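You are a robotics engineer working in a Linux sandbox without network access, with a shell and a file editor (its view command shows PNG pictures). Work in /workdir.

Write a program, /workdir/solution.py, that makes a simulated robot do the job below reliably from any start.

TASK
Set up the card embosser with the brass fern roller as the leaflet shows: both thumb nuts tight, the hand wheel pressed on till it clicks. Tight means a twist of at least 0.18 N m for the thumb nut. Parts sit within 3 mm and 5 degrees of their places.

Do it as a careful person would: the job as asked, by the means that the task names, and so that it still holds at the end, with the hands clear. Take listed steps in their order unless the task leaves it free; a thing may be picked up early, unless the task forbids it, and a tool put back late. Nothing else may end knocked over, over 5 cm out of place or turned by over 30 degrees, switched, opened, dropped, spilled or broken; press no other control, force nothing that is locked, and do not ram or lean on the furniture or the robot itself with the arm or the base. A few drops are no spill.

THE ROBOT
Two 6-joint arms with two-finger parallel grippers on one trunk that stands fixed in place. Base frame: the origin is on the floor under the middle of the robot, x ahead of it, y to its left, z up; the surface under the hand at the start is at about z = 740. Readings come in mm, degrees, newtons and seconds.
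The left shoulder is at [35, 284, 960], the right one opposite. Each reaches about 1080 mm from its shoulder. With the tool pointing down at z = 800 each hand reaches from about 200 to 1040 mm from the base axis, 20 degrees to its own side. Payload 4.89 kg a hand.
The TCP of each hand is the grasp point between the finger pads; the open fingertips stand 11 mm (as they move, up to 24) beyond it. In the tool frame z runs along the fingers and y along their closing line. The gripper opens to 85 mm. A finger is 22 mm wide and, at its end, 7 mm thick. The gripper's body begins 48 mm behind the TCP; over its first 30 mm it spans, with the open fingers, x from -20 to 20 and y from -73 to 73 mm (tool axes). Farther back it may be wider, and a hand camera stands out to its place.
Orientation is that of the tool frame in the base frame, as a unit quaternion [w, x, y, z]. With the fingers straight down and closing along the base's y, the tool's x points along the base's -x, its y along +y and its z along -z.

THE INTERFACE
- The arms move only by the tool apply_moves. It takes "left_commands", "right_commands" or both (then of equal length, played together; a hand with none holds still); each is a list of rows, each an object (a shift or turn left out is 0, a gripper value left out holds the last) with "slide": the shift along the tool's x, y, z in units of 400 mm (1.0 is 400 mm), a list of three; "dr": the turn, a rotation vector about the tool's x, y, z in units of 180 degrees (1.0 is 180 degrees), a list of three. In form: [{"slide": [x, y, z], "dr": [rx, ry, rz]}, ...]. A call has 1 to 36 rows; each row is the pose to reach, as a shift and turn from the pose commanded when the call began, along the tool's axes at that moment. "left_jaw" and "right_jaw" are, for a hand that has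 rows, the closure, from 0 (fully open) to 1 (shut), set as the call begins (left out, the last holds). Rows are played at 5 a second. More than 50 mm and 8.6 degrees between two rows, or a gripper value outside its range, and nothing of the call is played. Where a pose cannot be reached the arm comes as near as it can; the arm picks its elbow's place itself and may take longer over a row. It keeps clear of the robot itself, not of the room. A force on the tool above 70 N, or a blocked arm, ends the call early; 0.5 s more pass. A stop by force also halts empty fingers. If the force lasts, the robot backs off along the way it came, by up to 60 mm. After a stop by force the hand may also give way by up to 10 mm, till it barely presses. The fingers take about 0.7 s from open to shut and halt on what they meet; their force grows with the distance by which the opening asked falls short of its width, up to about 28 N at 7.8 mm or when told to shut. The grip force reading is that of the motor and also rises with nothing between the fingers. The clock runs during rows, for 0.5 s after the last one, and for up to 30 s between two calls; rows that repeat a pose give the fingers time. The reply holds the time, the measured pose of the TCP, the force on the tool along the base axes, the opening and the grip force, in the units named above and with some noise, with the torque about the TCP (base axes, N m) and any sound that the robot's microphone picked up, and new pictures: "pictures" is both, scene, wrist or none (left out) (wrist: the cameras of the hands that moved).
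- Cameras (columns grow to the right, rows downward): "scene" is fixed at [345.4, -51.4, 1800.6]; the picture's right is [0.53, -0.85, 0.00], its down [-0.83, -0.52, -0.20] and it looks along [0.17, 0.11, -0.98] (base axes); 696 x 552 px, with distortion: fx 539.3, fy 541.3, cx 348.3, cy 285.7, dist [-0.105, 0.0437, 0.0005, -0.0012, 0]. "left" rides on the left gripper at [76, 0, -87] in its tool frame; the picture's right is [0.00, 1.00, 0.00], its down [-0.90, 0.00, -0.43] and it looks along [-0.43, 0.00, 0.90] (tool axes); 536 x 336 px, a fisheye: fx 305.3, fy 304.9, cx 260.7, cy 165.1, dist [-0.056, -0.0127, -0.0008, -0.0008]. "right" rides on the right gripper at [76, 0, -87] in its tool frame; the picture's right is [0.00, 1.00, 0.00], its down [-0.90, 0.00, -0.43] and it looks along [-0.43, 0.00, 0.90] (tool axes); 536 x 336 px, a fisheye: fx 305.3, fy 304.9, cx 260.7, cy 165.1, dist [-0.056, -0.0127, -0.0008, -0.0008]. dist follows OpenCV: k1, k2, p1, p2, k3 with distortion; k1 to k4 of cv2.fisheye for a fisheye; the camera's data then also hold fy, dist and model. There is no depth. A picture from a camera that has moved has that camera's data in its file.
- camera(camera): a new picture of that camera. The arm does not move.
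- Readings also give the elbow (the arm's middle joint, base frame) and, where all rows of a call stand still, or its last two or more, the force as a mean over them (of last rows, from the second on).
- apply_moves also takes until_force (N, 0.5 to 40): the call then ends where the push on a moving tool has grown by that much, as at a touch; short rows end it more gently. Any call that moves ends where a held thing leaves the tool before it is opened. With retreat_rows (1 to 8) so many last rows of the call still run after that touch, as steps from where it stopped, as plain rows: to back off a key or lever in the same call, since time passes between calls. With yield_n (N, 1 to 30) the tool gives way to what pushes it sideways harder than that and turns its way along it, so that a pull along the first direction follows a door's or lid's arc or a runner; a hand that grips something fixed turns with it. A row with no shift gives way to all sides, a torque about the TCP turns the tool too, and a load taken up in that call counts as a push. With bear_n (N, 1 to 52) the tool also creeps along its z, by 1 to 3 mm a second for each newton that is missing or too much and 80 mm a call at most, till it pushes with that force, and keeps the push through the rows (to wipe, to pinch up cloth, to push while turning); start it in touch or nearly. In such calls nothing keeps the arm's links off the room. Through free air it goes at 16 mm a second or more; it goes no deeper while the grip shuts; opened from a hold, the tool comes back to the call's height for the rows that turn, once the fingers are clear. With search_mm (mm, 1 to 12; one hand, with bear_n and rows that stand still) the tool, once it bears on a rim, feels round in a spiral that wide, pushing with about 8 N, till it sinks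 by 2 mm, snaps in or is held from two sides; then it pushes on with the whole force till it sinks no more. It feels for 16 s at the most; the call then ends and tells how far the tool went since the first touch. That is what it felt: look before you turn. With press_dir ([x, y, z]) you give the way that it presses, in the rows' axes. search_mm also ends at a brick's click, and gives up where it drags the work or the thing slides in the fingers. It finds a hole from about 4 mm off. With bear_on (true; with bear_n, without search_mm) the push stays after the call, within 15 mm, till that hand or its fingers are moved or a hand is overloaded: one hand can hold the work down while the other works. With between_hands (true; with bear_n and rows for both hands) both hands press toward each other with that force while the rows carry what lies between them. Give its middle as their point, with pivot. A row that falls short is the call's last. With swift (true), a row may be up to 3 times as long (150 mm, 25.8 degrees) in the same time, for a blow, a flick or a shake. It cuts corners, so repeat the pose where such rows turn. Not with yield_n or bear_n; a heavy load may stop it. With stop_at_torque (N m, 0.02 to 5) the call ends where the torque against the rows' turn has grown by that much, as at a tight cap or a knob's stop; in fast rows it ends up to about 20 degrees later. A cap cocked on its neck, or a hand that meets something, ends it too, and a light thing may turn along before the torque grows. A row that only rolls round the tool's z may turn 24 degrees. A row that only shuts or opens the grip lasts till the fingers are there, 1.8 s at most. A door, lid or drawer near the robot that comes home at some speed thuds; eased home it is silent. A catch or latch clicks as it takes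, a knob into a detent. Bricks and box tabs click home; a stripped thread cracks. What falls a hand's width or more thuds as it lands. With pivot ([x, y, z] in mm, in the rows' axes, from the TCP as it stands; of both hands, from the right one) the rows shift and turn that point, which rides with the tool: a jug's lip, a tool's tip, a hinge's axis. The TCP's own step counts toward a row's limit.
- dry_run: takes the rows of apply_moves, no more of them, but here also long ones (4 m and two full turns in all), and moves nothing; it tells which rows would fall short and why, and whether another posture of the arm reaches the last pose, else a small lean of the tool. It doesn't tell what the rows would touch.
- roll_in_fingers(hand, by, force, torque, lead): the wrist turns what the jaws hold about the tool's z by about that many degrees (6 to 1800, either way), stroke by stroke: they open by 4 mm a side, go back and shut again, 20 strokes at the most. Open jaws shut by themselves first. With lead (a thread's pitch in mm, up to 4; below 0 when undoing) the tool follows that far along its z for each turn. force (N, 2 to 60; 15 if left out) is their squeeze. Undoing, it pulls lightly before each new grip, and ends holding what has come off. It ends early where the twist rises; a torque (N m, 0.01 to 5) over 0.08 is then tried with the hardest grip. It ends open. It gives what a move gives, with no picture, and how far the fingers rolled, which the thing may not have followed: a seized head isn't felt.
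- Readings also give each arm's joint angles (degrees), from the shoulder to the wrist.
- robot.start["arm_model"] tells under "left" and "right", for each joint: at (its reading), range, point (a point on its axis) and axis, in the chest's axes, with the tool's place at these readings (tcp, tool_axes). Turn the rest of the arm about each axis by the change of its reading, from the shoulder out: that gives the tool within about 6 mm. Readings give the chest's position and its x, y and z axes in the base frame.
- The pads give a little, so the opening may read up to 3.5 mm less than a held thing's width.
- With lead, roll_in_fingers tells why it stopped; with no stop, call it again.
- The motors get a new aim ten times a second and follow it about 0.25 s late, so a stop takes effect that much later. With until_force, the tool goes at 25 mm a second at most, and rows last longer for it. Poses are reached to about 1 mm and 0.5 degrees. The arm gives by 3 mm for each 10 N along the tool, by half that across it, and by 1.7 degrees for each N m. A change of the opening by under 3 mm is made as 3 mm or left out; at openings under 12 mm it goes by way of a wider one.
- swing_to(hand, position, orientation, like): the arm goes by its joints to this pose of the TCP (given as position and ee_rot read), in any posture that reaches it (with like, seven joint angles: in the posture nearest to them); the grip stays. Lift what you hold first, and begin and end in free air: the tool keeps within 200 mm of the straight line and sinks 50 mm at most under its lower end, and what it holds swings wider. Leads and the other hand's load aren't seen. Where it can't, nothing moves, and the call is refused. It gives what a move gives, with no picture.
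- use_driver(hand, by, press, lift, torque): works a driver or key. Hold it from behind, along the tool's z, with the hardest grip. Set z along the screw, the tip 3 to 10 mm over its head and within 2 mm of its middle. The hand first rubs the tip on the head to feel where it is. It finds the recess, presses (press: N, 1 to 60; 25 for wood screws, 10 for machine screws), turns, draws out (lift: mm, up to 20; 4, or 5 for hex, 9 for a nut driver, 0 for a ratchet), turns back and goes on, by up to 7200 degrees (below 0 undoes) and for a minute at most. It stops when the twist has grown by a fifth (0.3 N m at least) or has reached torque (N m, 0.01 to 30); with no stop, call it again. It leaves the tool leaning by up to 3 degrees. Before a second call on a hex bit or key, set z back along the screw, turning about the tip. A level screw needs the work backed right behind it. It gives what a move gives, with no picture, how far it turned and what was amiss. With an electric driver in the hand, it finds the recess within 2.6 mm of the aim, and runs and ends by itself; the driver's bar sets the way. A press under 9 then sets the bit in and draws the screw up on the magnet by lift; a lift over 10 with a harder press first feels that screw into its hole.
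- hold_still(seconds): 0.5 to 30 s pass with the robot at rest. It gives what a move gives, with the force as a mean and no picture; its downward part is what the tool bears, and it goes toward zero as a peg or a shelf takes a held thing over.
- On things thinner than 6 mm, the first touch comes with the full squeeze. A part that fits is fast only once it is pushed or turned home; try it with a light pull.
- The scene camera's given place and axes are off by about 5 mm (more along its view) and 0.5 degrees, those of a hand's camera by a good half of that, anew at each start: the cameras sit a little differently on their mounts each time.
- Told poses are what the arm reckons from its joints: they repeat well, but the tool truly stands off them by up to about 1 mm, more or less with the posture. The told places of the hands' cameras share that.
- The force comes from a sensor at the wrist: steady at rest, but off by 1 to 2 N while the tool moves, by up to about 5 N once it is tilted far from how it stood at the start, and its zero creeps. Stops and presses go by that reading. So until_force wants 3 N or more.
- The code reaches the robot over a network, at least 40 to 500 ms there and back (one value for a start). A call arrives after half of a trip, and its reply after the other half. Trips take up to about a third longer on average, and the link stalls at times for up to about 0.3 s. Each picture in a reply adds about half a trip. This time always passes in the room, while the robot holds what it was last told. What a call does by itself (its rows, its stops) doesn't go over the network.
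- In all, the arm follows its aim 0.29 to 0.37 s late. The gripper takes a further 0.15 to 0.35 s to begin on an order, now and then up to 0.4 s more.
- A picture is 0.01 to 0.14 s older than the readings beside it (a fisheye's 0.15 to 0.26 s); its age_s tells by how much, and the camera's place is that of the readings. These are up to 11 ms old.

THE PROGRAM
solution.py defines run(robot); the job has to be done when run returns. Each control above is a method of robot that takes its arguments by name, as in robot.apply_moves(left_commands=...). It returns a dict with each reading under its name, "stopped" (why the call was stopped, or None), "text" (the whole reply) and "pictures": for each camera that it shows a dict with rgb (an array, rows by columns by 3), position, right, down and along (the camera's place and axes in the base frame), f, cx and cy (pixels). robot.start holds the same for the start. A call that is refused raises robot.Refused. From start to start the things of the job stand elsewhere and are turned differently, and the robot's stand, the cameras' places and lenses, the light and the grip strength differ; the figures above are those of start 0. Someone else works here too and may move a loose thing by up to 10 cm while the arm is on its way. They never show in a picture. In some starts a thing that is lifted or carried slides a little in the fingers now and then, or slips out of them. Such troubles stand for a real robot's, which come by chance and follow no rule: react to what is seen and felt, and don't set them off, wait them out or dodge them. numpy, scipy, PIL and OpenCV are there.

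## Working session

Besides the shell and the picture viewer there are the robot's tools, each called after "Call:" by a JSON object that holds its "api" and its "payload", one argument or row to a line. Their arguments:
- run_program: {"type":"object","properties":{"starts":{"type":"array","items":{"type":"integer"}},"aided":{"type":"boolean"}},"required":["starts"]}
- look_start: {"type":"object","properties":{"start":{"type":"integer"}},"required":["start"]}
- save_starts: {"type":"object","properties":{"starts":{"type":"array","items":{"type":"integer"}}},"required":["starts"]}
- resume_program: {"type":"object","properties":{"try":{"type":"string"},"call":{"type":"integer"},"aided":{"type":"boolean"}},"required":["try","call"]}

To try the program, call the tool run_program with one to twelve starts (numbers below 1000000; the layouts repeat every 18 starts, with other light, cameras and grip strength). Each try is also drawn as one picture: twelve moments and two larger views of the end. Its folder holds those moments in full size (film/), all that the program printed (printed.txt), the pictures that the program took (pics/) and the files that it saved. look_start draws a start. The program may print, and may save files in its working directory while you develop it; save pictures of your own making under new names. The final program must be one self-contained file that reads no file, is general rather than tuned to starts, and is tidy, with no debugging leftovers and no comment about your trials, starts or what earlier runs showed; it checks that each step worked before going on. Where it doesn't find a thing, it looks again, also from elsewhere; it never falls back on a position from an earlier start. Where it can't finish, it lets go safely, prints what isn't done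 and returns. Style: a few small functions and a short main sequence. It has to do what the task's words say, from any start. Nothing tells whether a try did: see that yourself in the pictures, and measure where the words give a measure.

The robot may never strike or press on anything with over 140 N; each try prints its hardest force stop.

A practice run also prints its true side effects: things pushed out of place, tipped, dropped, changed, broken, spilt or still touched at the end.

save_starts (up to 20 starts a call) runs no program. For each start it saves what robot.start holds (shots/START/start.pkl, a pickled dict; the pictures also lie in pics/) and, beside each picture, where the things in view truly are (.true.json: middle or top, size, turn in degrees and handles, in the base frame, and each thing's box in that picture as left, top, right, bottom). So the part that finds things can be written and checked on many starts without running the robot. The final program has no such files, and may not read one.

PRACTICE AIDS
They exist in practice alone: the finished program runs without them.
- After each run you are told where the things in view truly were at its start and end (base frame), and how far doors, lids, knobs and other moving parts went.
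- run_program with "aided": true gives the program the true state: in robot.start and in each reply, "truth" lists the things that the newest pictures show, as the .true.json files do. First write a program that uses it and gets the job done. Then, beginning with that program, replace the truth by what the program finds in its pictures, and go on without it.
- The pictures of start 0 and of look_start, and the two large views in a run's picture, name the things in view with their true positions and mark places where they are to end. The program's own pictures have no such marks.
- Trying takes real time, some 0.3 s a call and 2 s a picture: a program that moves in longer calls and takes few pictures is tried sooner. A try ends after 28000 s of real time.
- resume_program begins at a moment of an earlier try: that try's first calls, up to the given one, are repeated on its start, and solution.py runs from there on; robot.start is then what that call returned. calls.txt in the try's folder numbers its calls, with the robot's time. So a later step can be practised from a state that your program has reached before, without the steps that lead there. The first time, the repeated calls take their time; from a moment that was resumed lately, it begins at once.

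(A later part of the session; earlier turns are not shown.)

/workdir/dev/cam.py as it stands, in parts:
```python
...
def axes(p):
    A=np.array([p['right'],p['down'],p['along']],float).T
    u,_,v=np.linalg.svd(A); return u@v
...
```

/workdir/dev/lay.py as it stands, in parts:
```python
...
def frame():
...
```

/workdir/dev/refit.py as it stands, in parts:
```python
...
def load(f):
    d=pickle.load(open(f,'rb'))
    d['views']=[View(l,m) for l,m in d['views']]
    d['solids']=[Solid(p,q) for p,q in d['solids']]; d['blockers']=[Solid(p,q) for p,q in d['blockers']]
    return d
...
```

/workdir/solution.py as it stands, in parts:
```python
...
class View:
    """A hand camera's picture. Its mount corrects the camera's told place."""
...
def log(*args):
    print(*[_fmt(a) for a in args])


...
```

View /tmp/m.png

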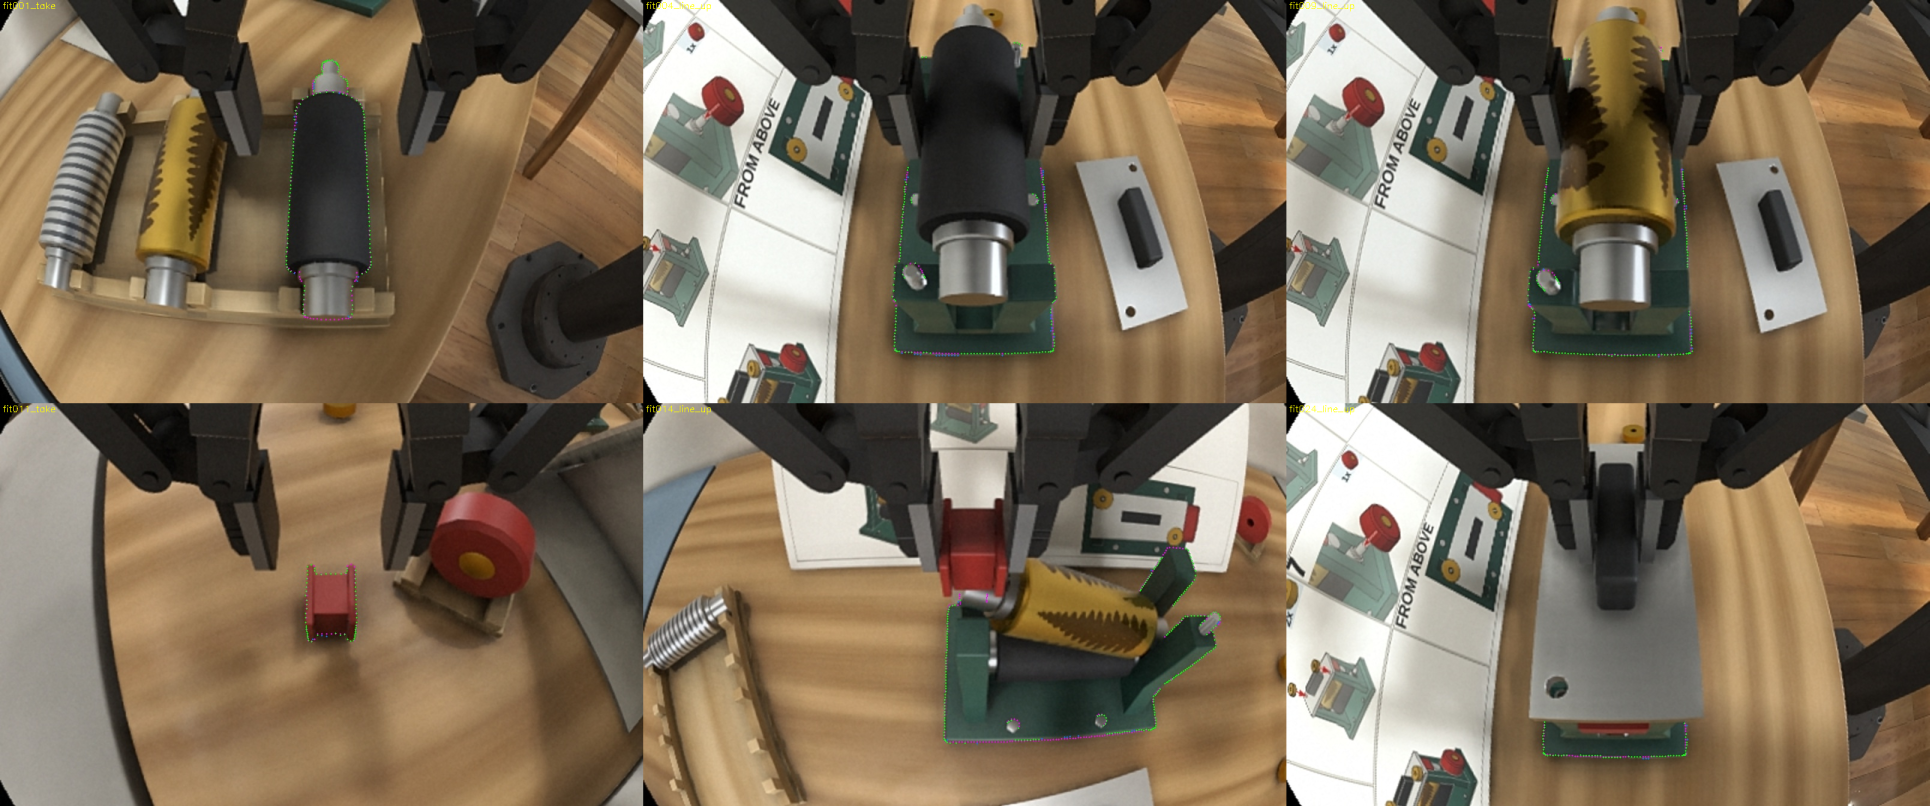

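```bash
cd /workdir; python3 - <<'E'
import json,pickle,numpy as np
fr=json.load(open('dev/frames.json'))
st=pickle.load(open('shots/0/start.pkl','rb'))
print(st['arm_model']['left']['range'], st['arm_model']['right']['range'])
for s in range(18):
    st=pickle.load(open(f'shots/{s}/start.pkl','rb'))
    th={}
    for c in ['scene','left','right']:
        for t in json.load(open(f'shots/{s}/pics/000_{c}.true.json'))['things']:
            th[(t['name'],tuple(t['centre']))]=t
    f=fr[str(s)]
    print(s,np.round(f[:2]),st['chest position'],'; '.join(f"{t['name'].split()[0][:4]}{t['name'].split()[1][:1]} {t['centre'][0]-f[0]:.0f},{t['centre'][1]-f[1]:.0f} {t['yaw']:.0f}" for t in th.values() if t['name'] not in('roller cradle',)), {t['foot_top_z'][0] for t in th.values() if 'block' in t['name']})
E
cat runs/015_start0/printed.txt | cut -c1-220 | tail -60
```

```text
[[-170.0, 170.0], [-95.0, 112.0], [0.0, 0.0], [2.0, 164.0], [-66.0, 273.0], [-170.0, 170.0], [-175.0, 175.0]] [[-170.0, 170.0], [-95.0, 112.0], [0.0, 0.0], [2.0, 164.0], [-66.0, 273.0], [-170.0, 170.0], [-175.0, 175.0]]
0 [685.  78.] [-0.1, 0.0, 959.8] rubbr -107,235 31; fernr -50,279 31; presb -105,-349 -101; presb 138,-334 67; bridp -117,-8 99; thumn -18,-259 134; thumn -123,-239 81; handw 148,-260 -142; ribbr 12,316 31; embol 188,9 -90 {740.0}
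1 [735.  74.] [-0.2, -0.1, 960.0] rubbr -142,290 5; fernr -71,304 5; presb -137,-2 -75; presb 33,-178 53; bridp -61,-227 82; thumn -125,-96 121; thumn -131,-398 -116; handw 111,-345 141; chocb 110,-344 -129 {740.0}
2 [782.  73.] [0.0, 0.2, 960.2] rubbr -95,294 6; fernr -24,310 6; presb -98,-63 -73; presb -85,-253 -99; bridp -36,-440 -169; thumn 53,-336 -141; thumn 34,-115 -48; handw 182,-322 -169 {740.0}
3 [833. 157.] [0.0, 0.0, 959.9] rubbr -143,312 2; fernr -72,323 2; presb 197,-286 71; presb 20,-322 0; bridp -95,-192 27; thumn 221,-371 -124; thumn -119,-22 -175; handw 86,-399 -152; ribbr -0,326 2 {740.0}
   [fit001_take] take right hand wheel 0.79 <833.1 -181.8 772.0 | 0.0 0.0 37.4> <833.2 -182.0 773.5 | 0.0 0.0 37.6> grip <-0.0 -7.5 12.4 | -116.4 116.4 20.5>
  at grasp <0.5 -0.6 -0.6 | 0.3 0.1 -0.0> [0.60 -0.70 0.70]
  gripped 51.60 27.60 [0.40 -0.50 0.20]
   [fit002_check_hold]   hold 0.70 <-0.5 -0.1 -0.2 | 0.0 2.4 0.1>
   [fit003_check_hold]   hold 0.66 <-0.5 -0.1 0.2 | -0.0 -0.1 -0.0>
   [fit004_line_up]   frame here 0.80 <0.2 0.8 0.4 | 0.0 0.0 0.0>
  lined up <0.2 -18.8 -0.9 | 0.3 0.0 -0.1> [1.00 -0.60 -1.10]
   stopped: stopped in row 5 (right hand): the force on the tool changed by as much as was asked; the commanded pose now lies on the row's line, as far along as t
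touch 268.80 [0.42 -14.10 -0.27] [21.76 -0.26 0.00 89.92] [0.50 0.50 -0.50] [0.05 0.13 0.08] 51.20 {'stopped in row 5 (right hand)': "the force on the tool changed by as much as was asked; the commanded pose now lies on 
push 8 271.20 [0.32 -3.10 -0.37] [21.76 -0.26 0.00 89.92] [-0.10 -5.20 -0.70] [0.16 0.07 0.09] 51.20 {} ()
push 12 273.60 [0.48 -2.73 -0.49] [21.60 -0.10 0.00 89.92] [-0.90 -11.70 -0.30] [0.09 0.09 0.14] 51.20 {} ()
push 15 276.00 [0.49 -2.57 -0.41] [21.43 -0.11 0.00 89.84] [0.30 -14.40 -0.50] [0.06 0.12 0.11] 51.20 {} ()
push 18 278.40 [0.48 -2.43 -0.35] [21.19 -0.06 0.00 89.67] [-1.20 -17.50 -0.10] [-0.04 0.10 0.08] 51.20 {} ()
push 21 280.80 [0.25 -1.76 -0.17] [21.03 0.00 0.00 90.00] [-2.80 -22.10 0.20] [-0.04 0.11 0.26] 51.20 {'heard': 'snap'} (heard: snap)
push 24 283.10 [0.15 -1.66 -0.17] [21.03 0.00 0.00 90.00] [-1.70 -23.50 0.10] [-0.17 0.09 0.27] 51.20 {} ()
push 28 285.50 [0.22 -1.42 -0.21] [20.78 0.10 0.00 90.08] [-3.30 -27.40 0.50] [-0.22 0.09 0.36] 51.20 {} ()
push 32 287.90 [0.24 0.23 0.06] [20.52 0.03 0.00 90.16] [-4.70 -30.80 0.90] [-0.31 0.13 0.45] 51.20 {} ()
pull 289.30 [0.21 0.25 0.07] [20.62 0.13 0.00 90.25] [-3.20 -26.90 0.60] [-0.35 0.14 0.42] 51.20 {} ()
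pull 290.50 [0.21 0.25 0.07] [20.62 0.13 0.00 90.25] [-4.20 -25.00 0.70] [-0.32 0.15 0.40] 51.20 {} ()
   [fit005_take] take left thumb nut 0.88 <561.8 -160.1 740.0 | 0.0 0.0 13.5> <561.8 -159.8 740.0 | 0.0 0.0 13.5> grip <-0.0 0.0 28.9 | 0.0 180.0 0.0>
  at grasp <0.0 -0.2 0.2 | 0.1 0.4 0.2> [0.10 -0.10 0.00]
  gripped 24.10 27.20 [0.20 -0.10 0.70]
   stopped: stopped in row 3 (left hand): the force on the tool changed by as much as was asked; the commanded pose now lies on the row's line, as far along as th
in 319.20 [-0.44 -0.26 6.04] [-0.52 -0.65 -0.00 134.82] [0.80 0.00 -4.10] [-0.09 -0.11 0.00] 24.10 {"left joints allow a turn about the tool's z of": [320.0, -20.0], 'stopped in row 3 (left hand)': "the force on the tool
roll 270 323.70 [-1.36 0.58 5.44] [-0.68 -0.16 -0.00 -135.08] [3.40 -4.20 2.50] [0.01 0.15 0.02] 24.10 {"left joints allow a turn about the tool's z of": [50.0, -290.0]} ()
roll -270 330.90 [0.72 0.49 25.14] [0.06 -0.15 0.00 134.97] [0.60 0.00 -0.40] [0.00 0.06 -0.02] 31.20 {"left joints allow a turn about the tool's z of": [320.0, -20.0]} ()
regrip 334.90 [-1.06 -0.19 5.94] [-0.88 -0.63 -0.00 134.97] [-0.20 -0.80 1.10] [-0.07 0.12 -0.01] 24.10 {"left joints allow a turn about the tool's z of": [320.0, -20.0]} ()
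roll 270 339.10 [-1.28 0.12 4.65] [-0.91 -0.50 -0.00 -135.33] [-0.10 -0.70 4.70] [0.05 0.16 0.02] 24.10 {"left joints allow a turn about the tool's z of": [50.0, -290.0]} ()
roll -270 346.40 [-0.31 -0.30 25.24] [-0.67 -0.71 -0.00 134.72] [-0.30 0.00 -0.50] [-0.01 -0.06 -0.02] 31.20 {"left joints allow a turn about the tool's z of": [320.0, -20.0]} ()
regrip 350.60 [-1.47 -0.23 4.64] [-0.61 -0.87 -0.00 135.08] [0.90 1.30 0.10] [-0.07 -0.01 0.01] 24.10 {"left joints allow a turn about the tool's z of": [320.0, -20.0]} ()
roll 270 354.80 [-1.17 -0.11 3.84] [-0.64 -0.26 -0.00 -135.18] [-0.20 0.50 4.10] [-0.01 0.22 0.01] 24.10 {"left joints allow a turn about the tool's z of": [50.0, -290.0]} ()
roll -270 362.20 [-1.30 -0.16 24.24] [-0.67 -0.72 -0.00 134.97] [0.40 0.30 -0.70] [-0.05 0.04 0.00] 31.20 {"left joints allow a turn about the tool's z of": [320.0, -20.0]} ()
regrip 366.20 [-0.31 -0.16 4.34] [-0.67 -0.71 -0.00 134.82] [0.20 0.90 0.20] [-0.08 -0.05 0.01] 24.10 {"left joints allow a turn about the tool's z of": [320.0, -20.0]} ()
roll 270 369.90 [-1.44 0.91 3.15] [-0.87 -0.60 -0.00 -135.48] [1.50 -1.50 3.30] [-0.05 0.17 0.02] 24.10 {"left joints allow a turn about the tool's z of": [50.0, -290.0]} ()
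roll -270 377.30 [-0.09 0.09 22.84] [-0.52 -0.65 -0.00 134.72] [-0.10 0.50 -1.10] [-0.08 -0.02 0.00] 31.20 {"left joints allow a turn about the tool's z of": [320.0, -20.0]} ()
regrip 381.30 [-0.28 -0.17 3.84] [-0.42 -0.70 -0.00 134.61] [1.20 1.70 0.60] [-0.13 0.01 -0.01] 24.10 {"left joints allow a turn about the tool's z of": [320.0, -20.0]} ()
roll 270 385.40 [-1.40 0.52 2.74] [-0.65 -0.52 -0.00 -135.33] [-0.70 -2.90 2.50] [-0.11 0.03 0.02] 24.10 {"left joints allow a turn about the tool's z of": [50.0, -290.0]} ()
roll -270 392.80 [-0.34 0.03 23.24] [-0.58 -0.50 -0.00 134.82] [-0.20 0.50 -0.60] [-0.09 -0.04 -0.02] 31.20 {"left joints allow a turn about the tool's z of": [320.0, -20.0]} ()
regrip 396.80 [-0.84 -0.04 2.84] [-0.58 -0.50 -0.00 134.72] [-0.30 0.00 0.40] [-0.06 0.00 0.00] 24.10 {"left joints allow a turn about the tool's z of": [320.0, -20.0]} ()
roll 270 400.90 [-1.31 0.64 1.94] [-0.70 -0.41 -0.00 -135.44] [-1.00 -2.70 4.30] [-0.11 0.22 0.02] 24.10 {"left joints allow a turn about the tool's z of": [50.0, -290.0]} ()
roll -270 408.40 [-0.26 0.02 21.94] [-0.46 -0.80 -0.00 134.97] [0.90 -0.30 -0.50] [0.02 0.10 0.00] 31.20 {"left joints allow a turn about the tool's z of": [320.0, -20.0]} ()
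regrip 412.50 [-0.55 -0.20 2.64] [-0.75 -0.31 -0.00 134.72] [-1.40 -1.30 0.30] [-0.09 0.11 -0.01] 24.10 {"left joints allow a turn about the tool's z of": [320.0, -20.0]} ()
   stopped: stopped in row 11 (left hand): the torque grew by the amount asked; the commanded pose is now the measured one
roll 270 416.10 [-1.89 0.19 1.75] [-0.80 -0.69 -0.00 -73.01] [-0.30 -0.30 0.60] [0.05 -0.08 -0.11] 24.10 {"left joints allow a turn about the tool's z of": [110.0, -230.0], 'stopped in row 11 (left hand)': 'the torque gr
roll 3 417.50 [-1.83 0.20 1.75] [-0.90 -0.61 -0.00 -75.37] [-0.30 0.40 -0.40] [-0.07 -0.06 0.10] 24.10 {"left joints allow a turn about the tool's z of": [110.0, -230.0]} ()
roll 3 418.90 [-1.76 0.23 1.75] [-0.85 -0.49 -0.00 -78.39] [0.70 -0.10 0.10] [-0.02 -0.01 0.12] 24.10 {"left joints allow a turn about the tool's z of": [110.0, -240.0]} ()
roll 3 420.20 [-1.76 0.30 1.75] [-0.94 -0.40 -0.00 -81.24] [1.00 0.20 -0.40] [-0.06 0.07 0.17] 24.10 {"left joints allow a turn about the tool's z of": [100.0, -240.0]} ()
roll 3 421.60 [-1.75 0.32 1.75] [-0.95 -0.37 -0.00 -84.09] [0.70 -0.30 0.50] [0.06 0.00 0.13] 24.10 {"left joints allow a turn about the tool's z of": [100.0, -240.0]} ()
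roll 3 423.00 [-1.73 0.34 1.75] [-0.96 -0.35 -0.00 -87.25] [-0.30 0.80 0.60] [-0.12 0.06 0.22] 24.10 {"left joints allow a turn about the tool's z of": [100.0, -250.0]} ()
roll 3 424.40 [-1.65 0.32 1.75] [-0.81 -0.48 -0.00 -90.32] [1.50 0.30 -1.00] [-0.04 0.11 0.26] 24.10 {"left joints allow a turn about the tool's z of": [90.0, -250.0]} ()
roll 3 425.80 [-1.71 0.32 1.75] [-0.90 -0.38 -0.00 -92.92] [-0.10 0.10 0.10] [-0.07 -0.04 0.37] 24.40 {"left joints allow a turn about the tool's z of": [90.0, -250.0]} ()
roll 3 427.20 [-1.70 0.40 1.75] [-0.99 -0.27 -0.00 -95.84] [1.10 -0.30 -0.50] [-0.03 -0.06 0.38] 24.40 {"left joints allow a turn about the tool's z of": [90.0, -250.0]} ()
roll 3 428.60 [-1.68 0.41 1.65] [-0.99 -0.25 -0.00 -98.92] [1.00 -0.70 0.00] [0.01 -0.11 0.33] 24.40 {"left joints allow a turn about the tool's z of": [80.0, -260.0]} ()
roll 3 430.00 [-1.48 0.25 1.64] [-0.70 -0.42 -0.00 -102.09] [-1.30 0.50 1.60] [-0.05 -0.14 0.32] 24.80 {"left joints allow a turn about the tool's z of": [80.0, -260.0]} ()
roll 3 431.40 [-1.51 0.27 1.55] [-0.96 -0.45 -0.00 -104.95] [0.70 -0.20 -0.40] [-0.07 -0.10 0.30] 25.20 {"left joints allow a turn about the tool's z of": [80.0, -260.0]} ()
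roll 3 432.80 [-1.49 0.20 1.55] [-1.04 -0.33 -0.00 -107.98] [-1.10 -0.20 1.00] [0.04 0.01 0.34] 25.20 {"left joints allow a turn about the tool's z of": [80.0, -270.0]} ()
roll 3 434.20 [-1.44 0.10 1.45] [-0.82 -0.42 -0.00 -111.03] [-0.20 0.30 0.30] [0.00 0.11 0.28] 25.60 {"left joints allow a turn about the tool's z of": [70.0, -270.0]} ()
roll 3 435.60 [-1.35 0.16 1.45] [-0.80 -0.24 -0.00 -114.08] [2.20 -0.30 0.20] [0.04 0.16 0.23] 25.60 {"left joints allow a turn about the tool's z of": [70.0, -270.0]} ()
roll 3 437.00 [-1.38 0.13 1.45] [-1.00 -0.34 -0.00 -117.17] [-0.70 0.20 0.60] [-0.02 0.01 0.26] 26.00 {"left joints allow a turn about the tool's z of": [70.0, -280.0]} ()
roll 3 438.40 [-1.36 0.07 1.44] [-0.70 -0.40 -0.00 -120.10] [1.30 -0.30 -0.20] [0.04 0.04 0.18] 26.00 {"left joints allow a turn about the tool's z of": [60.0, -280.0]} ()Traceback (most recent call last):
  File "<stdin>", line 12, in <module>
  File "<stdin>", line 12, in <genexpr>
KeyError: 'yaw'
```

```bash
cd /workdir; cat > dev/truth.py <<'E'
import json,pickle,numpy as np
FR=json.load(open('/workdir/dev/frames.json'))
def things(s):
    th={}
    for c in ['scene','left','right']:
        for t in json.load(open(f'/workdir/shots/{s}/pics/000_{c}.true.json'))['things']:
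            if 'size' in t: th[(t['name'],tuple(t['centre']))]=t
    return list(th.values())
if __name__=='__main__':
  for s in range(18):
    f=FR[str(s)]; th=things(s)
    print(s,np.round(f[:2]),'; '.join(f"{t['name'].split()[0][:4]}{t['name'].split()[-1][:1]} {t['centre'][0]-f[0]:.0f},{t['centre'][1]-f[1]:.0f} {t.get('yaw',999):.0f}" for t in th), {t['foot_top_z'][0] for t in th if 'block' in t['name']})
E
python3 dev/truth.py
```

```text
0 [685.  78.] rubbr -107,235 31; fernr -50,279 31; presb -105,-349 -101; presb 138,-334 67; bridp -117,-8 99; thumn -18,-259 134; thumn -123,-239 81; handw 148,-260 -142; rollc -49,279 -59; ribbr 12,316 31; embol 188,9 -90 {740.0}
1 [735.  74.] rubbr -142,290 5; fernr -71,304 5; presb -137,-2 -75; presb 33,-178 53; bridp -61,-227 82; thumn -125,-96 121; thumn -131,-398 -116; handw 111,-345 141; chocb 110,-344 -129; rollc -70,304 -85 {740.0}
2 [782.  73.] rubbr -95,294 6; fernr -24,310 6; presb -98,-63 -73; presb -85,-253 -99; bridp -36,-440 -169; thumn 53,-336 -141; thumn 34,-115 -48; handw 182,-322 -169 {740.0}
3 [833. 157.] rubbr -143,312 2; fernr -72,323 2; presb 197,-286 71; presb 20,-322 0; bridp -95,-192 27; thumn 221,-371 -124; thumn -119,-22 -175; handw 86,-399 -152; rollc -71,323 -88; ribbr -0,326 2 {740.0}
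4 [782. -27.] rubbr -104,289 -23; fernr -34,270 -23; presb -69,-274 -124; presb -94,-80 60; bridp 76,-332 64; thumn -155,-52 111; thumn 233,-256 -95; handw 181,-323 -175; rollc -34,269 -113; ribbr 32,242 -23; chocb 180,-323 -84 {740.0}
5 [833. -76.] rubbr -98,259 30; fernr -40,302 30; presb -130,-347 111; presb -49,-196 140; bridp 42,-283 -83; thumn 67,17 -7; thumn -133,-97 -54; handw 219,-265 176; rollc -39,303 -60 {740.0}
6 [839. 125.] rubbr -73,307 5; fernr -2,322 5; presb -40,-394 29; presb 213,-251 -174; bridp -105,-191 -129; thumn -64,88 82; thumn 27,-333 -52; handw 61,-241 167 {740.0}
7 [683. -28.] rubbr -137,351 -7; fernr -64,350 -7; presb -66,-382 -92; presb 26,-151 44; bridp 210,-377 -174; thumn 98,-342 -39; thumn -22,-249 -147; handw 256,-203 178 {740.0}
8 [783. -23.] rubbr -50,356 -2; fernr 22,363 -2; presb -101,-94 -172; presb -19,-305 9; bridp -12,-195 -98; thumn 172,-401 -139; thumn 88,-345 -11; handw 246,-262 -168 {740.0}
9 [685. -79.] rubbr -139,286 -14; fernr -67,277 -14; presb -43,-363 -116; presb -104,61 178; bridp -20,-267 -153; thumn 151,-252 -29; thumn -128,-12 104; handw 228,-291 -156; ribbr 2,259 -14; rollc -67,276 -104; embol 167,88 -92 {740.0}
10 [686. 122.] rubbr 18,302 -1; fernr 90,310 -1; presb -114,201 75; presb -151,-402 120; bridp -8,-272 -128; thumn 148,-349 59; thumn -102,14 -106; handw 158,-253 -176 {740.0}
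11 [833. -23.] rubbr -127,313 4; fernr -56,326 4; presb -37,143 165; presb 21,-376 78; bridp -142,-276 70; thumn -36,-149 2; thumn -27,-307 -115; handw 84,-271 -151; rollc -55,326 -86; ribbr 16,331 4; giftt -128,593 -90 {740.0}
12 [682.  25.] rubbr 19,324 8; fernr 89,342 8; presb -104,-73 129; presb 46,-222 -151; bridp 8,-363 93; thumn -124,35 134; thumn -29,-236 137; handw 178,-263 170 {740.0}
13 [734.  21.] rubbr -109,204 27; fernr -49,245 27; presb 94,-216 -158; presb -3,-333 11; bridp -54,-227 -107; thumn 244,-281 -16; thumn -94,-79 -131; handw 172,-236 152; ribbr 15,278 27; rollc -48,245 -63; embol 188,39 -90 {740.0}
14 [734. -27.] rubbr -52,350 2; fernr 20,362 2; presb 155,-390 -40; presb -93,113 53; bridp -24,-341 -11; thumn 16,-130 27; thumn -122,22 157; handw 137,-276 176; rollc 21,362 -88 {740.0}
15 [835.  73.] rubbr -140,265 10; fernr -70,286 10; presb -76,119 -84; presb 173,-360 -30; bridp -50,-153 -58; thumn -100,-324 29; thumn 56,-281 -23; handw 192,-294 164; rollc -70,287 -80; ribbr -0,299 10 {740.0}
16 [828.  27.] rubbr -51,351 -5; fernr 22,353 -5; presb -89,-286 -80; presb -11,-195 112; bridp 75,-337 92; thumn -45,-399 60; thumn -117,-67 -44; handw 196,-312 -148 {740.0}
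17 [683.  74.] rubbr 11,361 -1; fernr 83,369 -1; presb -153,15 -39; presb -24,119 -148; bridp -90,-253 75; thumn 31,-353 -111; thumn 93,-338 80; handw 88,-283 -180 {740.0}
```

```bash
cd /workdir; cp -r src src_old; cp solution.py dev/solution_old.py; rm src/e_job.py
cat > src/a_geom.py <<'E'
"""Sets up the card embosser as its leaflet shows.

Parts are found by fitting their outlines in the hand cameras' pictures. Lengths are in mm, angles in
degrees, and a pose is a 4 x 4 matrix. Each part's axes are those it has in the finished embosser:
x away from the robot, y to the left along the rollers, z up.
"""
import copy
from dataclasses import dataclass
from functools import cached_property, lru_cache
from itertools import islice, product

import cv2
import numpy as np
from numpy.linalg import inv, norm
from scipy.spatial import ConvexHull
from scipy.spatial.transform import Rotation


class Trouble(Exception):
    """A step did not work."""


# ---------------------------------------------------------------- geometry

def pose(shift=(0, 0, 0), turn=(0, 0, 0)):
    T = np.eye(4)
    T[:3, :3] = cv2.Rodrigues(np.radians(turn, dtype=float))[0]
    T[:3, 3] = shift
    return T


def about(axis, angle):
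    return pose(turn=angle * np.eye(3)['xyz'.index(axis)])


def carry(T, points):
    return np.asarray(points, float) @ T[:3, :3].T + T[:3, 3]


def turn_of(T):
    return np.degrees(cv2.Rodrigues(T[:3, :3].copy())[0].ravel())


def angle_between(a, b):
    return np.degrees(np.arccos(np.clip(np.dot(a, b) / norm(a) / norm(b), -1, 1)))


def apart(A, B):
    return norm(A[:3, 3] - B[:3, 3])


def raised(T, height):
    return pose((0, 0, height)) @ T


def backed(T, distance):
    return T @ pose((0, 0, -distance))


def box(x, y, z):
    return np.array(list(product(x, y, z)), float)


def drum(axis, radii, levels, middle=(0, 0), sides=32):
    a = np.arange(sides) * 2 * np.pi / sides
    rings = [np.insert(middle + r * np.c_[np.cos(a), np.sin(a)], 'xyz'.index(axis), h, axis=1)
             for r, h in zip(np.broadcast_to(radii, len(levels)), levels)]
    return np.vstack(rings)


def skin(x, y, z, step=8):
    """Points all over a box."""
    grid = box(*[np.linspace(a, b, int(abs(b - a) / step) + 2) for a, b in (x, y, z)])
    return grid[((grid == grid.min(0)) | (grid == grid.max(0))).any(1)]


class Solid:
    """A convex body. Its paint names the colour by which its outline is found; faces across the bare
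    axis don't have that colour."""

    def __init__(self, points, paint=None, bare=None):
        self.points, self.paint = np.array(points, float), paint
        self.low, self.high = self.points.min(0), self.points.max(0)
        hull = ConvexHull(self.points)
        faces = hull.equations
        self.planes = np.unique(faces.round(6), axis=0)
        edges = np.array([(*np.delete(hull.simplices[i], k), i, j)
                          for i, others in enumerate(hull.neighbors) for k, j in enumerate(others)
                          if j > i and faces[i, :3] @ faces[j, :3] < 0.9999])
        if bare:
            faces[abs(faces[:, 'xyz'.index(bare)]) > 0.99] = (0, 0, 0, -1)
        self.edges, self.edge_faces = edges[:, :2], faces[edges[:, 2:]]

    def at(self, T):
        moved, back = copy.copy(self), inv(T)
        moved.points = carry(T, self.points)
        moved.low, moved.high = moved.points.min(0), moved.points.max(0)
        moved.planes, moved.edge_faces = self.planes @ back, self.edge_faces @ back
        return moved

    def gap(self, points, most):
        """How far the nearest point is outside the body, counted up to the given most."""
        near = points[((points > self.low - most) & (points < self.high + most)).all(1)]
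        return (near @ self.planes[:, :3].T + self.planes[:, 3]).max(1).min(initial=most)

    def crossing(self, eye, points, grow=0.0):
        """Where the sight lines enter the body (1 is at the point), or infinity where they miss it."""
        start = self.planes[:, :3] @ eye + self.planes[:, 3] - grow
        slope = (points - eye) @ self.planes[:, :3].T
        t = -start / np.where(abs(slope) < 1e-9, 1e-9, slope)
        enter, leave = np.where(slope < 0, t, -np.inf).max(1), np.where(slope >= 0, t, np.inf).min(1)
        return np.where((enter < leave) & (leave > 0), enter, np.inf)


def placed(solids, T):
    return [solid.at(T) for solid in solids]


def clearance(points, solids, most=20.0):
    low, high = points.min(0) - most, points.max(0) + most
    return min((s.gap(points, most) for s in solids if (s.low < high).all() and (s.high > low).all()), default=most)


def first_crossing(solids, eye, points, grow=0.0):
    points = np.atleast_2d(points)
    return np.min([np.full(len(points), np.inf)] + [s.crossing(eye, points, grow) for s in solids], axis=0)
E
cat > src/b_parts.py <<'E'


# ---------------------------------------------------------------- the embosser and its parts

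TABLE = 740
UP = np.array([0, 0, 1])
DOWN = about('y', 180)
SIDES = (1, -1)
POST = ((10.75, 11), (10.75, 111.7), (13.2, 114.1), (28.7, 114.1), (28.7, 11))
FOOT = ((28.7, 11), (28.7, 49.5), (37.8, 11))
FRAME = ([Solid(box((-49.6, 49.6), (-74.6, 74.6), (0, 11)), 'green')]
         + [Solid(box((-10.75, 10.75), (v * 48.3, v * 61.8), (11, 34)), 'green') for v in SIDES]
         + [Solid([(u * x, v * y, z) for x, z in shape for y in (48.3, 61.8)], 'green')
            for shape, u, v in product((POST, FOOT), SIDES, SIDES)]
         + [Solid(drum('z', 4.3, (11, 13.8), (u * 40.1, v * 30.2), 12), 'steel') for u, v in product(SIDES, SIDES)]
         + [Solid(drum('z', 3, (114, 127.3), (v * 20, v * 55), 12), 'steel') for v in SIDES])
LEAFLET = [Solid([(x, y, z) for x, z in ((0, 4), (149, 266), (153, 264), (4, 2)) for y in (-210, 210)], 'steel')]
LEAFLET_BULK = [Solid([(x, y, z) for x, z in ((-2, 0), (149, 268), (175, 255), (28, 0)) for y in (-210, 210)]),
                Solid(box((0, 193), (-210, 210), (0, 4))), Solid(box((60, 193), (-150, 150), (0, 105)))]
TABLE_TOP = Solid(box((0, 1500), (-1500, 1500), (0, TABLE)))
# In the frame's axes: the corners of the bench it is bolted to, the wall, and the room it takes when finished.
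BENCH = np.array([(-200, -450), (300, 450)])
WALL = Solid(box((311, 700), (-900, 900), (-100, 900)))
ASSEMBLED = Solid(box((-33, 33), (-68, 68), (0, 144)))
# Round the fern roller: its cradle with the spare roller. Round the wheel: its chock.
CRADLE = [Solid(box((-102, 102), (v * 49, v * 64), (-32, 3))) for v in SIDES] + [
    Solid(drum('y', 18, (-63, 63), (72, 0), 12))]
CHOCK = [Solid(box((u * 21, u * 33), (-23, 23), (-32, -20))) for u in SIDES]


def fingertip(width):
    """How far the fingertips stand beyond the TCP at this opening."""
    return np.sqrt(57.15 ** 2 - (width / 2 - 5.3) ** 2) - 32.4


@dataclass(eq=False)
class Grip:
    tool: np.ndarray    # the TCP in the part's axes
    width: float
    cost: float

    @property
    def opening(self):
        return self.width + 12

    @cached_property
    def tips(self):
        outer = self.opening / 2 + 7.5
        return carry(self.tool, box((-11, 11), (-outer, outer), [fingertip(self.width)]))


def grips(middle, width, yaws, leans, depths, shifts=(0,), cost=0):
    """Grips across a point of a part. The fingers close along the part's y turned by yaw and lean about that
    line; their tips reach beyond the point by depth, and stand beside it by shift."""
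    return [Grip(pose(middle) @ about('z', yaw) @ about('y', -lean) @ DOWN @ pose((shift, 0, depth - fingertip(width))),
                 width, cost + abs(shift) + 3 * max(8 - depth, 0))
            for yaw, lean, depth, shift in product(yaws, leans, depths, shifts)]


@dataclass(eq=False)
class Kind:
    name: str
    solids: list        # it is found by the paint of the first
    axis: str           # a turn about this axis by a multiple of the step leaves it the same
    step: int
    rests: list         # ways to lie on the table, handiest first: (tilt, spin, span of distinct headings)
    fitting: list       # grips with which it can be fitted
    moving: list        # grips with which it can be moved or turned over
    entry: float        # this far short of its seat it is clear of the embosser
    slack: float = 0    # this far short of its seat it may sit before it is fastened
    stand: float = 0    # its height in its cradle or chock

    @property
    def paint(self):
        return self.solids[0].paint

    @cached_property
    def turns(self):
        return [about(self.axis, angle) for angle in range(0, 360, self.step)]

    @cached_property
    def body(self):
        return np.vstack([solid.points for solid in self.solids if solid.paint == self.paint])

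    @cached_property
    def skin(self):
        return np.vstack([skin(*zip(solid.low, solid.high)) for solid in self.solids])

    def lying(self, tilt, spin):
        """Its pose at rest on a table at height 0."""
        T = about('x', tilt) @ about('z', spin)
        return raised(T, -min(solid.at(T).low[2] for solid in self.solids))


def roller(name, paint, stub, span, entry):
    solids = [Solid(drum('y', (17, 17.9, 17.9, 17), (-42.1, -41.2, 41.2, 42.1)), paint)] + [
        Solid(drum('y', radius, ends), 'steel', 'y') for radius, ends in [(12, (-47, 47)), (9.8, (-63, 63))] + stub]
    across = [(0, 0, 0), 36, (90, -90)]
    return Kind(name, solids, 'y', 10, [(0, 0, span)], grips(*across, (0, 15, -15), [9]),
                grips(*across, range(-45, 46, 15), [9]), entry, stand=32)


ALL_ROUND = range(0, 360, 15)
RUBBER = roller('rubber roller', 'black', [(4.5, (-79.5, 0))], 360, 82)
FERN = roller('fern roller', 'brass', [], 180, 46)
BLOCK = Kind('pressure block',
             [Solid(box((-9.8, 9.8), (-7.6, 7.6), (0.5, 23.7)), 'red')]
             + [Solid(box((-14.8, 14.8), (v * 7.6, v * 10.6), (4.1, 23.7)), 'red') for v in SIDES],
             'z', 180, [(0, 0, 180), (90, 90, 360), (90, 0, 360), (180, 0, 180)],
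             grips((0, 0, 19), 21, [0], range(-30, 31, 10), (8, 6, 4)),
             grips((0, 0, 14), 21, [0], ALL_ROUND, (8, 5, 2), (0, 3, -3))
             + grips((0, 0, 14), 30, [90], ALL_ROUND, (8, 5, 2), (0, 3, -3), cost=5), 25)
BRIDGE = Kind('bridge plate',
              [Solid(box((-29.1, 29.1), (-66, 66), (7.9, 8)), 'steel'), Solid(box((-28, 28), (-65, 65), (0, 1))),
               Solid(box((-6.7, 6.7), (-27.4, 27.4), (8, 29)), 'dark')]
              + [Solid(drum('z', 3.75, (8.5, 8.51), (v * 20, v * 55), 12), 'dark') for v in SIDES],
              'z', 180, [(0, 0, 180)],
              grips((0, 0, 20), 14, [90], range(-30, 31, 10), (9, 6, 3)),
              grips((0, 0, 20), 14, [90], ALL_ROUND, (9, 6, 3, 0))
              + grips((0, 0, 20), 56, [0], ALL_ROUND, (9, 6, 3, 0), cost=10), 14)
NUT = Kind('thumb nut',
           [Solid(drum('z', 12.9, (4.9, 15)), 'yellow'), Solid(drum('z', 7, (0, 4.9), sides=16), 'yellow')]
           + [Solid(drum('z', 3.1, (z, z + 0.01), sides=16), 'dark') for z in (15.5, -0.5)],
           'z', 15, [(0, 0, 10), (90, 0, 360), (180, 0, 10)],
           grips((0, 0, 10), 25, [0], [0], [7]),
           grips((0, 0, 10), 25, [0], ALL_ROUND, (6, 3, 0), (0, 3, -3, 6, -6)), 6, slack=6)
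WHEEL = Kind('hand wheel',
             [Solid(drum('y', (22.8, 25.7, 25.7), (-11, -8.1, 11)), 'red'),
              Solid(drum('y', 9.5, (-11.6, -11.5), sides=16), 'yellow'),
              Solid(drum('y', 5, (11.5, 11.6), sides=16), 'dark')],
             'y', 10, [(0, 0, 360), (-90, 0, 10), (90, 0, 10)],
             grips((0, -3, 0), 52, [90], (20, 30, 45), (9, 5, 1))
             + grips((0, -3, 0), 52, [-90], (-20, -30, -45), (9, 5, 1), cost=20),
             grips((0, 0, 0), 52, [90], ALL_ROUND, (9, 5, 1)) + grips((0, 0, 14), 22, (0, 180), [0], [10]),
             18, slack=8, stand=32)
# Shut fingers with the edge of their tips on the middle of the wheel's cap.
PRESSING = grips((0, -11.6, 0), 0, [90], (35, 45), [0], [11])

# The leaflet's steps: each part and its seat in the frame's axes.
STEPS = ([(RUBBER, pose((0, 0, 44))), (FERN, pose((0, 0, 80)))]
         + [(BLOCK, pose((0, v * 55, 90))) for v in SIDES] + [(BRIDGE, pose((0, 0, 114.5)))]
         + [(NUT, pose((v * 20, v * 55, 122.5))) for v in SIDES] + [(WHEEL, pose((0, -77, 44)))])


def way_in(kind, seat, distance):
    """Where a part is this far short of its seat: the wheel comes from the side, the others from above."""
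    return seat @ pose((0, -distance, 0)) if kind is WHEEL else raised(seat, distance)


@dataclass(eq=False)
class Part:
    kind: Kind
    at: np.ndarray
    score: float = 0.0      # how well it matched the pictures
    fast: bool = False      # tightened or clicked home

    @property
    def solids(self):
        return placed(self.kind.solids, self.at)
E
cat > src/d_arm.py <<'E'


# ---------------------------------------------------------------- the arms

REACH = 810         # upper arm and forearm, a little short of straight
MOST_LEAN = 63
CAMERA = pose((76, 0, -87), (0, -25.5, 0))
BALL = np.array([p / norm(p) for p in box(*[(-1, 0, 1)] * 3) if p.any()])
DETOURS = sorted(box((0, -60, -140, -240), (0, -80, 80), (0, 40, 100, 170, 260)), key=norm)


@lru_cache
def hand_skin(width):
    """Points all over the gripper at this opening, in the tool's axes."""
    tip, half = fingertip(width), width / 2
    boxes = [((-20, 20), (-60 - half / 3, 60 + half / 3), (-96, -50)), ((-56, -30), (-19, 19), (-123, -85)),
             ((62, 97), (-14, 14), (-118, -85))]
    for s in SIDES:
        boxes += [((-11, 11), (s * half, s * (half + 7.5)), (tip - 38, tip)),
                  ((-9, 9), (s * (half + 7), s * (half + 14)), (tip - 40, tip - 6)),
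                  ((-17, 17), (s * half, s * (half + 32)), (tip - 70, tip - 43))]
    return np.vstack([skin(*b) for b in boxes] + [drum('z', 38, range(-200, -100, 12), sides=16)])


def aimed(place, yaw=0, lean=0):
    """A tool pose that points down, turned by yaw and then leaning ahead."""
    return pose(place) @ about('z', yaw) @ about('y', -lean) @ DOWN


def lean_of(T):
    return angle_between(T[:3, 2], -UP)


class Hand:
    def __init__(self, robot, name):
        self.robot, self.name, self.side = robot, name, 1 if name == 'left' else -1
        self.base = np.add(robot.start['chest position'], robot.start['arm_model'][name]['point'][0])
        self.home = aimed((440, self.side * 470, 1060))
        self.mount = np.eye(4)          # the camera's true place in its told axes
        self.frame = None               # the embosser's frame as this hand reckons it
        self.load = self.hold = None    # the part it holds, and that part's pose in the tool's axes
        self.read(robot.start)

    def read(self, reply):
        w, *xyz = reply[self.name + '_ee_rot']
        self.at = pose(reply[self.name + '_position'], Rotation.from_quat([*xyz, w]).as_rotvec(degrees=True))
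        self.width = reply[self.name + '_gripper_width']
        self.force = np.array(reply[self.name + '_force'])
        self.torque = np.array(reply[self.name + '_ft_torque'])
        self.stopped, self.heard = reply.get('stopped'), str(reply.get('heard', ''))
        self.reply = reply  #DEV

    def heading(self, T):
        """The way the arm points, seen from above, at a tool pose."""
        x, y = (T[:3, 3] - 242 * T[:3, 2] - self.base)[:2]
        return np.degrees(np.arctan2(y, x) + self.side * np.arcsin(min(134 / np.hypot(x, y), 1)))

    def roll(self, T):
        """How far the last joint is turned from its middle at a tool pose."""
        yaw = np.degrees(np.arctan2(-T[1, 0] - T[0, 1], T[1, 1] - T[0, 0]))
        return (yaw - self.heading(T) + 180) % 360 - 180

    def wrist(self, T):
        """The wrist's three joints at a tool pose, outermost first."""
        heading = np.radians(self.heading(T))
        across = np.array([-np.sin(heading), np.cos(heading), 0])
        outer, ahead = T[:3, 3] - 242 * T[:3, 2], np.cross(T[:3, 2], across)
        second = outer - 100 * ahead / norm(ahead)
        return np.array([outer, second, second + self.side * 134 * across])

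    def stretch(self, T):
        return norm(self.wrist(T)[2] - self.base)

    def effort(self, T):
        """What a tool pose costs in stretch, lean and roll; infinite where the arm can't take it."""
        stretch, lean, roll = self.stretch(T), lean_of(T), abs(self.roll(T))
        if stretch > REACH or lean > MOST_LEAN or roll > 155:
            return np.inf
        return stretch / 30 + max(stretch - 770, 0) / 3 + lean / 2 + roll / 15

    def room(self, T, width, obstacles, load=()):
        """How much room the hand, its wrist and its load have at a tool pose."""
        bodies = carry(T, np.vstack([hand_skin(round(width)), *load])), np.vstack(self.wrist(T)[:, None] + 64 * BALL)
        return min(clearance(points, obstacles) for points in bodies)

    def line(self, A, B, step=40):
        """Poses from A to B that are one row apart. The wrist unwinds rather than pass through its limit."""
        def numbers(T):
            axis = np.cross(-UP, T[:3, 2])
            return np.r_[T[:3, 3], axis / (norm(axis) + 1e-12) * lean_of(T), self.heading(T) + self.roll(T)]
        a, b = numbers(A), numbers(B)
        count = int(max(norm((b - a)[:3]) / step, (norm((b - a)[3:6]) + abs(b - a)[6]) / 8)) + 1
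        return [pose(x[:3], x[3:6]) @ about('z', x[6]) @ DOWN for x in np.linspace(a, b, count + 1)[1:]]

    def drawn_in(self, T):
        """The pose, moved toward the shoulder as far as is needed to reach it with ease."""
        inward = np.r_[(self.base - T[:3, 3])[:2], 0]
        for _ in range(40):
            if self.stretch(T) > REACH - 15:
                T = pose(10 * inward / norm(inward)) @ T
        return T

    def route(self, goal, width, obstacles):
        """The shortest way to the goal, with two corners at most, that keeps clear of the obstacles.
        It may pass close to them only near its ends."""
        load = [carry(self.hold, self.load.kind.skin)] if self.load else []
        ends = [(T, self.room(T, width, obstacles, load)) for T in (self.at, goal)]

        def clear(A, B):
            return all(self.stretch(T) < REACH + 4 and self.room(T, width, obstacles, load)
                       >= min(15, *(room - 1 + max(apart(T, end) - 20, 0) / 8 for end, room in ends))
                       for T in self.line(A, B, 15))

        corners = [[end] + [self.drawn_in(pose(shift) @ end) for shift in DETOURS[1:]] for end, _ in ends]
        reached = lru_cache(None)(lambda end, i: i == 0 or clear(corners[end][0], corners[end][i]))
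        ways = [((i, j), (self.at, A, B, goal)) for (i, A), (j, B) in product(*map(enumerate, corners))]
        for (i, j), stops in sorted(ways, key=lambda way: sum(map(apart, way[1], way[1][1:]))):
            if reached(0, i) and reached(1, j) and clear(*stops[1:3]):
                return [T for A, B in zip(stops, stops[1:]) if A is not B for T in self.line(A, B) + [B]]
        raise Trouble(f'the {self.name} hand has no clear way')

    def play(self, poses, width=None, **options):
        """Moves through the poses, and stops early where the robot does."""
        if width is not None:
            options[self.name + '_jaw'] = float(np.clip((84.8 - width) / 84.8, 0, 1))
        for first in range(0, len(poses), 36):
            steps = [inv(self.at) @ T for T in poses[first:first + 36]]
            rows = [{'slide': list(T[:3, 3] / 400), 'dr': list(turn_of(T) / 180)} for T in steps]
            try:
                self.read(self.robot.apply_moves(**{self.name + '_commands': rows}, **options))
            except self.robot.Refused as refusal:
                raise Trouble(f'a move was refused: {refusal}')
            if self.stopped or self.heard:  #DEV
                log('   stopped:', str(self.stopped)[:100], self.heard)  #DEV
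            if self.load and self.width < 8:
                raise Trouble(f'the {self.load.kind.name} slipped out of the fingers')
            if self.stopped:
                break

    def go(self, goal, step=40, **options):
        self.play(self.line(self.at, goal, step) + [goal], **options)

    def settle(self, goal):
        """Goes to a pose, and corrects what is left of the error."""
        for _ in range(3):
            self.go(goal, step=15)
            if apart(self.at, goal) < 0.4:
                break

    def bear(self, force, way=-UP, rows=5):
        self.play([self.at] * rows, bear_n=force, press_dir=list(self.at[:3, :3].T @ way))

    def set_fingers(self, width):
        self.play([self.at] * 5, width)

    def look(self):
        tip, half = fingertip(self.width), self.width / 2
        fingers = [Solid(box((-w, w), (s * half, s * (half + thick)), z)).at(self.at) for s in SIDES
                   for w, thick, z in ((11, 12, (tip - 40, tip)), (18, 32, (tip - 80, tip - 38)))]
        return View(self.robot.camera(camera=self.name)['pictures'][self.name], self.mount, fingers)
E
cat > src/f_plan.py <<'E'


# ---------------------------------------------------------------- choosing hands and grips

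LIFT = 40           # how far a part is lifted before it is carried
STAND_OFF = 45      # from this far back the hand comes to a grip
LINE_UP = 12        # this far clear of the embosser a part is lined up with its seat
STROKE = 135        # the wrist turns a nut from this roll to the opposite one


@dataclass(eq=False)
class Plan:
    cost: float
    hand: Hand
    grip: Grip
    start: np.ndarray = None    # the part where it lies, in axes that suit the grip
    goal: np.ndarray = None     # the part where it is taken to


def by_cost(plans):
    return sorted((plan for plan in plans if plan.cost < np.inf), key=lambda plan: plan.cost)


def from_above(at, grip):
    return lean_of(at @ grip.tool) < MOST_LEAN and carry(at, grip.tips)[:, 2].min() > TABLE + 1.2


def grip_room(hand, at, grip, obstacles):
    """How much room a hand has while it comes to a part that lies so, grips it and lifts it."""
    tool = at @ grip.tool
    poses = [backed(tool, back) for back in (fingertip(grip.opening) - fingertip(grip.width), 20, STAND_OFF)]
    poses.append(raised(tool, LIFT))
    if max(map(hand.effort, poses)) == np.inf or hand.room(tool, grip.opening, [TABLE_TOP]) < 1:
        return -np.inf
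    return min(hand.room(T, grip.opening, [s for s in obstacles if s is not TABLE_TOP]) for T in poses)


def takes(bench, part, choices):
    """The ways in which a hand reaches these grips on a part where it lies, whatever stands round it."""
    starts = [(part.at @ turn, grip) for turn, grip in product(part.kind.turns, choices)]
    return by_cost(Plan(grip.cost + hand.effort(start @ grip.tool), hand, grip, start)
                   for start, grip in starts if from_above(start, grip) for hand in bench.hands)


def with_room(plans, part, obstacles):
    """Those of the plans that have room to take the part; the less room, the more they cost."""
    for plan in plans:
        room = grip_room(plan.hand, plan.start, plan.grip, obstacles)
        if room > 3 and grip_room(plan.hand, plan.start, plan.grip, part.solids) > 2:
            plan.cost += 2 * max(12 - room, 0)
            yield plan


def seating(hand, kind, grip, seat, obstacles):
    """How a hand that holds a part so best brings it into its seat. The cost is infinite if it can't."""
    def poses(goal):
        return [way_in(kind, goal, distance) @ grip.tool for distance in (0, kind.entry + LINE_UP)]

    def cost(goal):
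        unwound = abs(hand.roll(goal @ grip.tool) - STROKE) / 5 if kind is NUT else 0
        return max(map(hand.effort, poses(goal))) + unwound

    goals = [hand.frame @ seat @ turn for turn in kind.turns]
    for plan in by_cost(Plan(cost(goal), hand, grip, goal=goal) for goal in goals if from_above(goal, grip)):
        room = min(hand.room(T, grip.width + 6, obstacles) for T in poses(plan.goal))
        if room > 1.5:
            plan.cost += 3 * max(4 - room, 0)
            return plan
    return Plan(np.inf, hand, grip)


def plan_fitting(bench, part, seat, tries=12):
    """The best way to take a part straight to its seat, or None."""
    obstacles = bench.obstacles(part)
    ending = lru_cache(None)(lambda hand, grip: seating(hand, part.kind, grip, seat, obstacles))
    plans = [Plan(p.cost + ending(p.hand, p.grip).cost, p.hand, p.grip, p.start, ending(p.hand, p.grip).goal)
             for p in takes(bench, part, part.kind.fitting)]
    return next(iter(by_cost(islice(with_room(by_cost(plans), part, obstacles), tries))), None)


def free_places(bench, part):
    """Places in the open on the bench, the handiest first."""
    others = [s for s in bench.obstacles(part) if s is not TABLE_TOP]
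    places = [np.r_[carry(bench.frame, (x, y, 0))[:2], TABLE]
              for x, y in product((-130, -100, -60, -20), range(-340, 341, 40))]
    gaps = [clearance(place[None] + 10 * UP, others, 100) for place in places]
    costs = [norm(place - part.at[:3, 3]) / 8 + norm(place - bench.frame[:3, 3]) / 8 - gap
             for place, gap in zip(places, gaps)]
    return [places[i] for i in np.argsort(costs)[:10] if gaps[i] > 40]


def plan_moving(bench, part, seat):
    """A way to take a part to the open and to lay it down there in the handiest rest that can be had."""
    kind, obstacles, places = part.kind, bench.obstacles(part), free_places(bench, part)
    others, ways = [s for s in obstacles if s is not TABLE_TOP], takes(bench, part, kind.moving)
    for rank, (tilt, spin, _) in enumerate(kind.rests):
        lying = [raised(kind.lying(tilt, spin) @ turn, 2.5) for turn in kind.turns]
        rest = {grip: min((T for T in lying if from_above(raised(T, TABLE), grip)), default=None,
                          key=lambda T: lean_of(T @ grip.tool)) for grip in {way.grip for way in ways}}
        plans = by_cost(Plan(way.cost + lean_of(rest[way.grip] @ way.grip.tool) / 2, way.hand, way.grip, way.start)
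                        for way in ways if rest[way.grip] is not None)
        for plan in by_cost(islice(with_room(plans, part, obstacles), 12)):
            hand, grip = plan.hand, plan.grip
            for place in places:
                goals = [pose(place, (0, 0, yaw)) @ rest[grip] for yaw in range(0, 360, 30)]
                for goal in sorted(goals, key=lambda goal: hand.effort(goal @ grip.tool))[:6]:
                    if (grip_room(hand, goal, grip, obstacles) > 10 and clearance(carry(goal, kind.skin), others) >= 20
                            and (rank or plan_fitting(bench, part.moved(raised(goal, -2.5)), seat, 1))):
                        return Plan(plan.cost, hand, grip, plan.start, raised(goal, -2.5))
    raise Trouble(f'no hand can take the {kind.name} where it lies')
E
```

```text
(no output)
```

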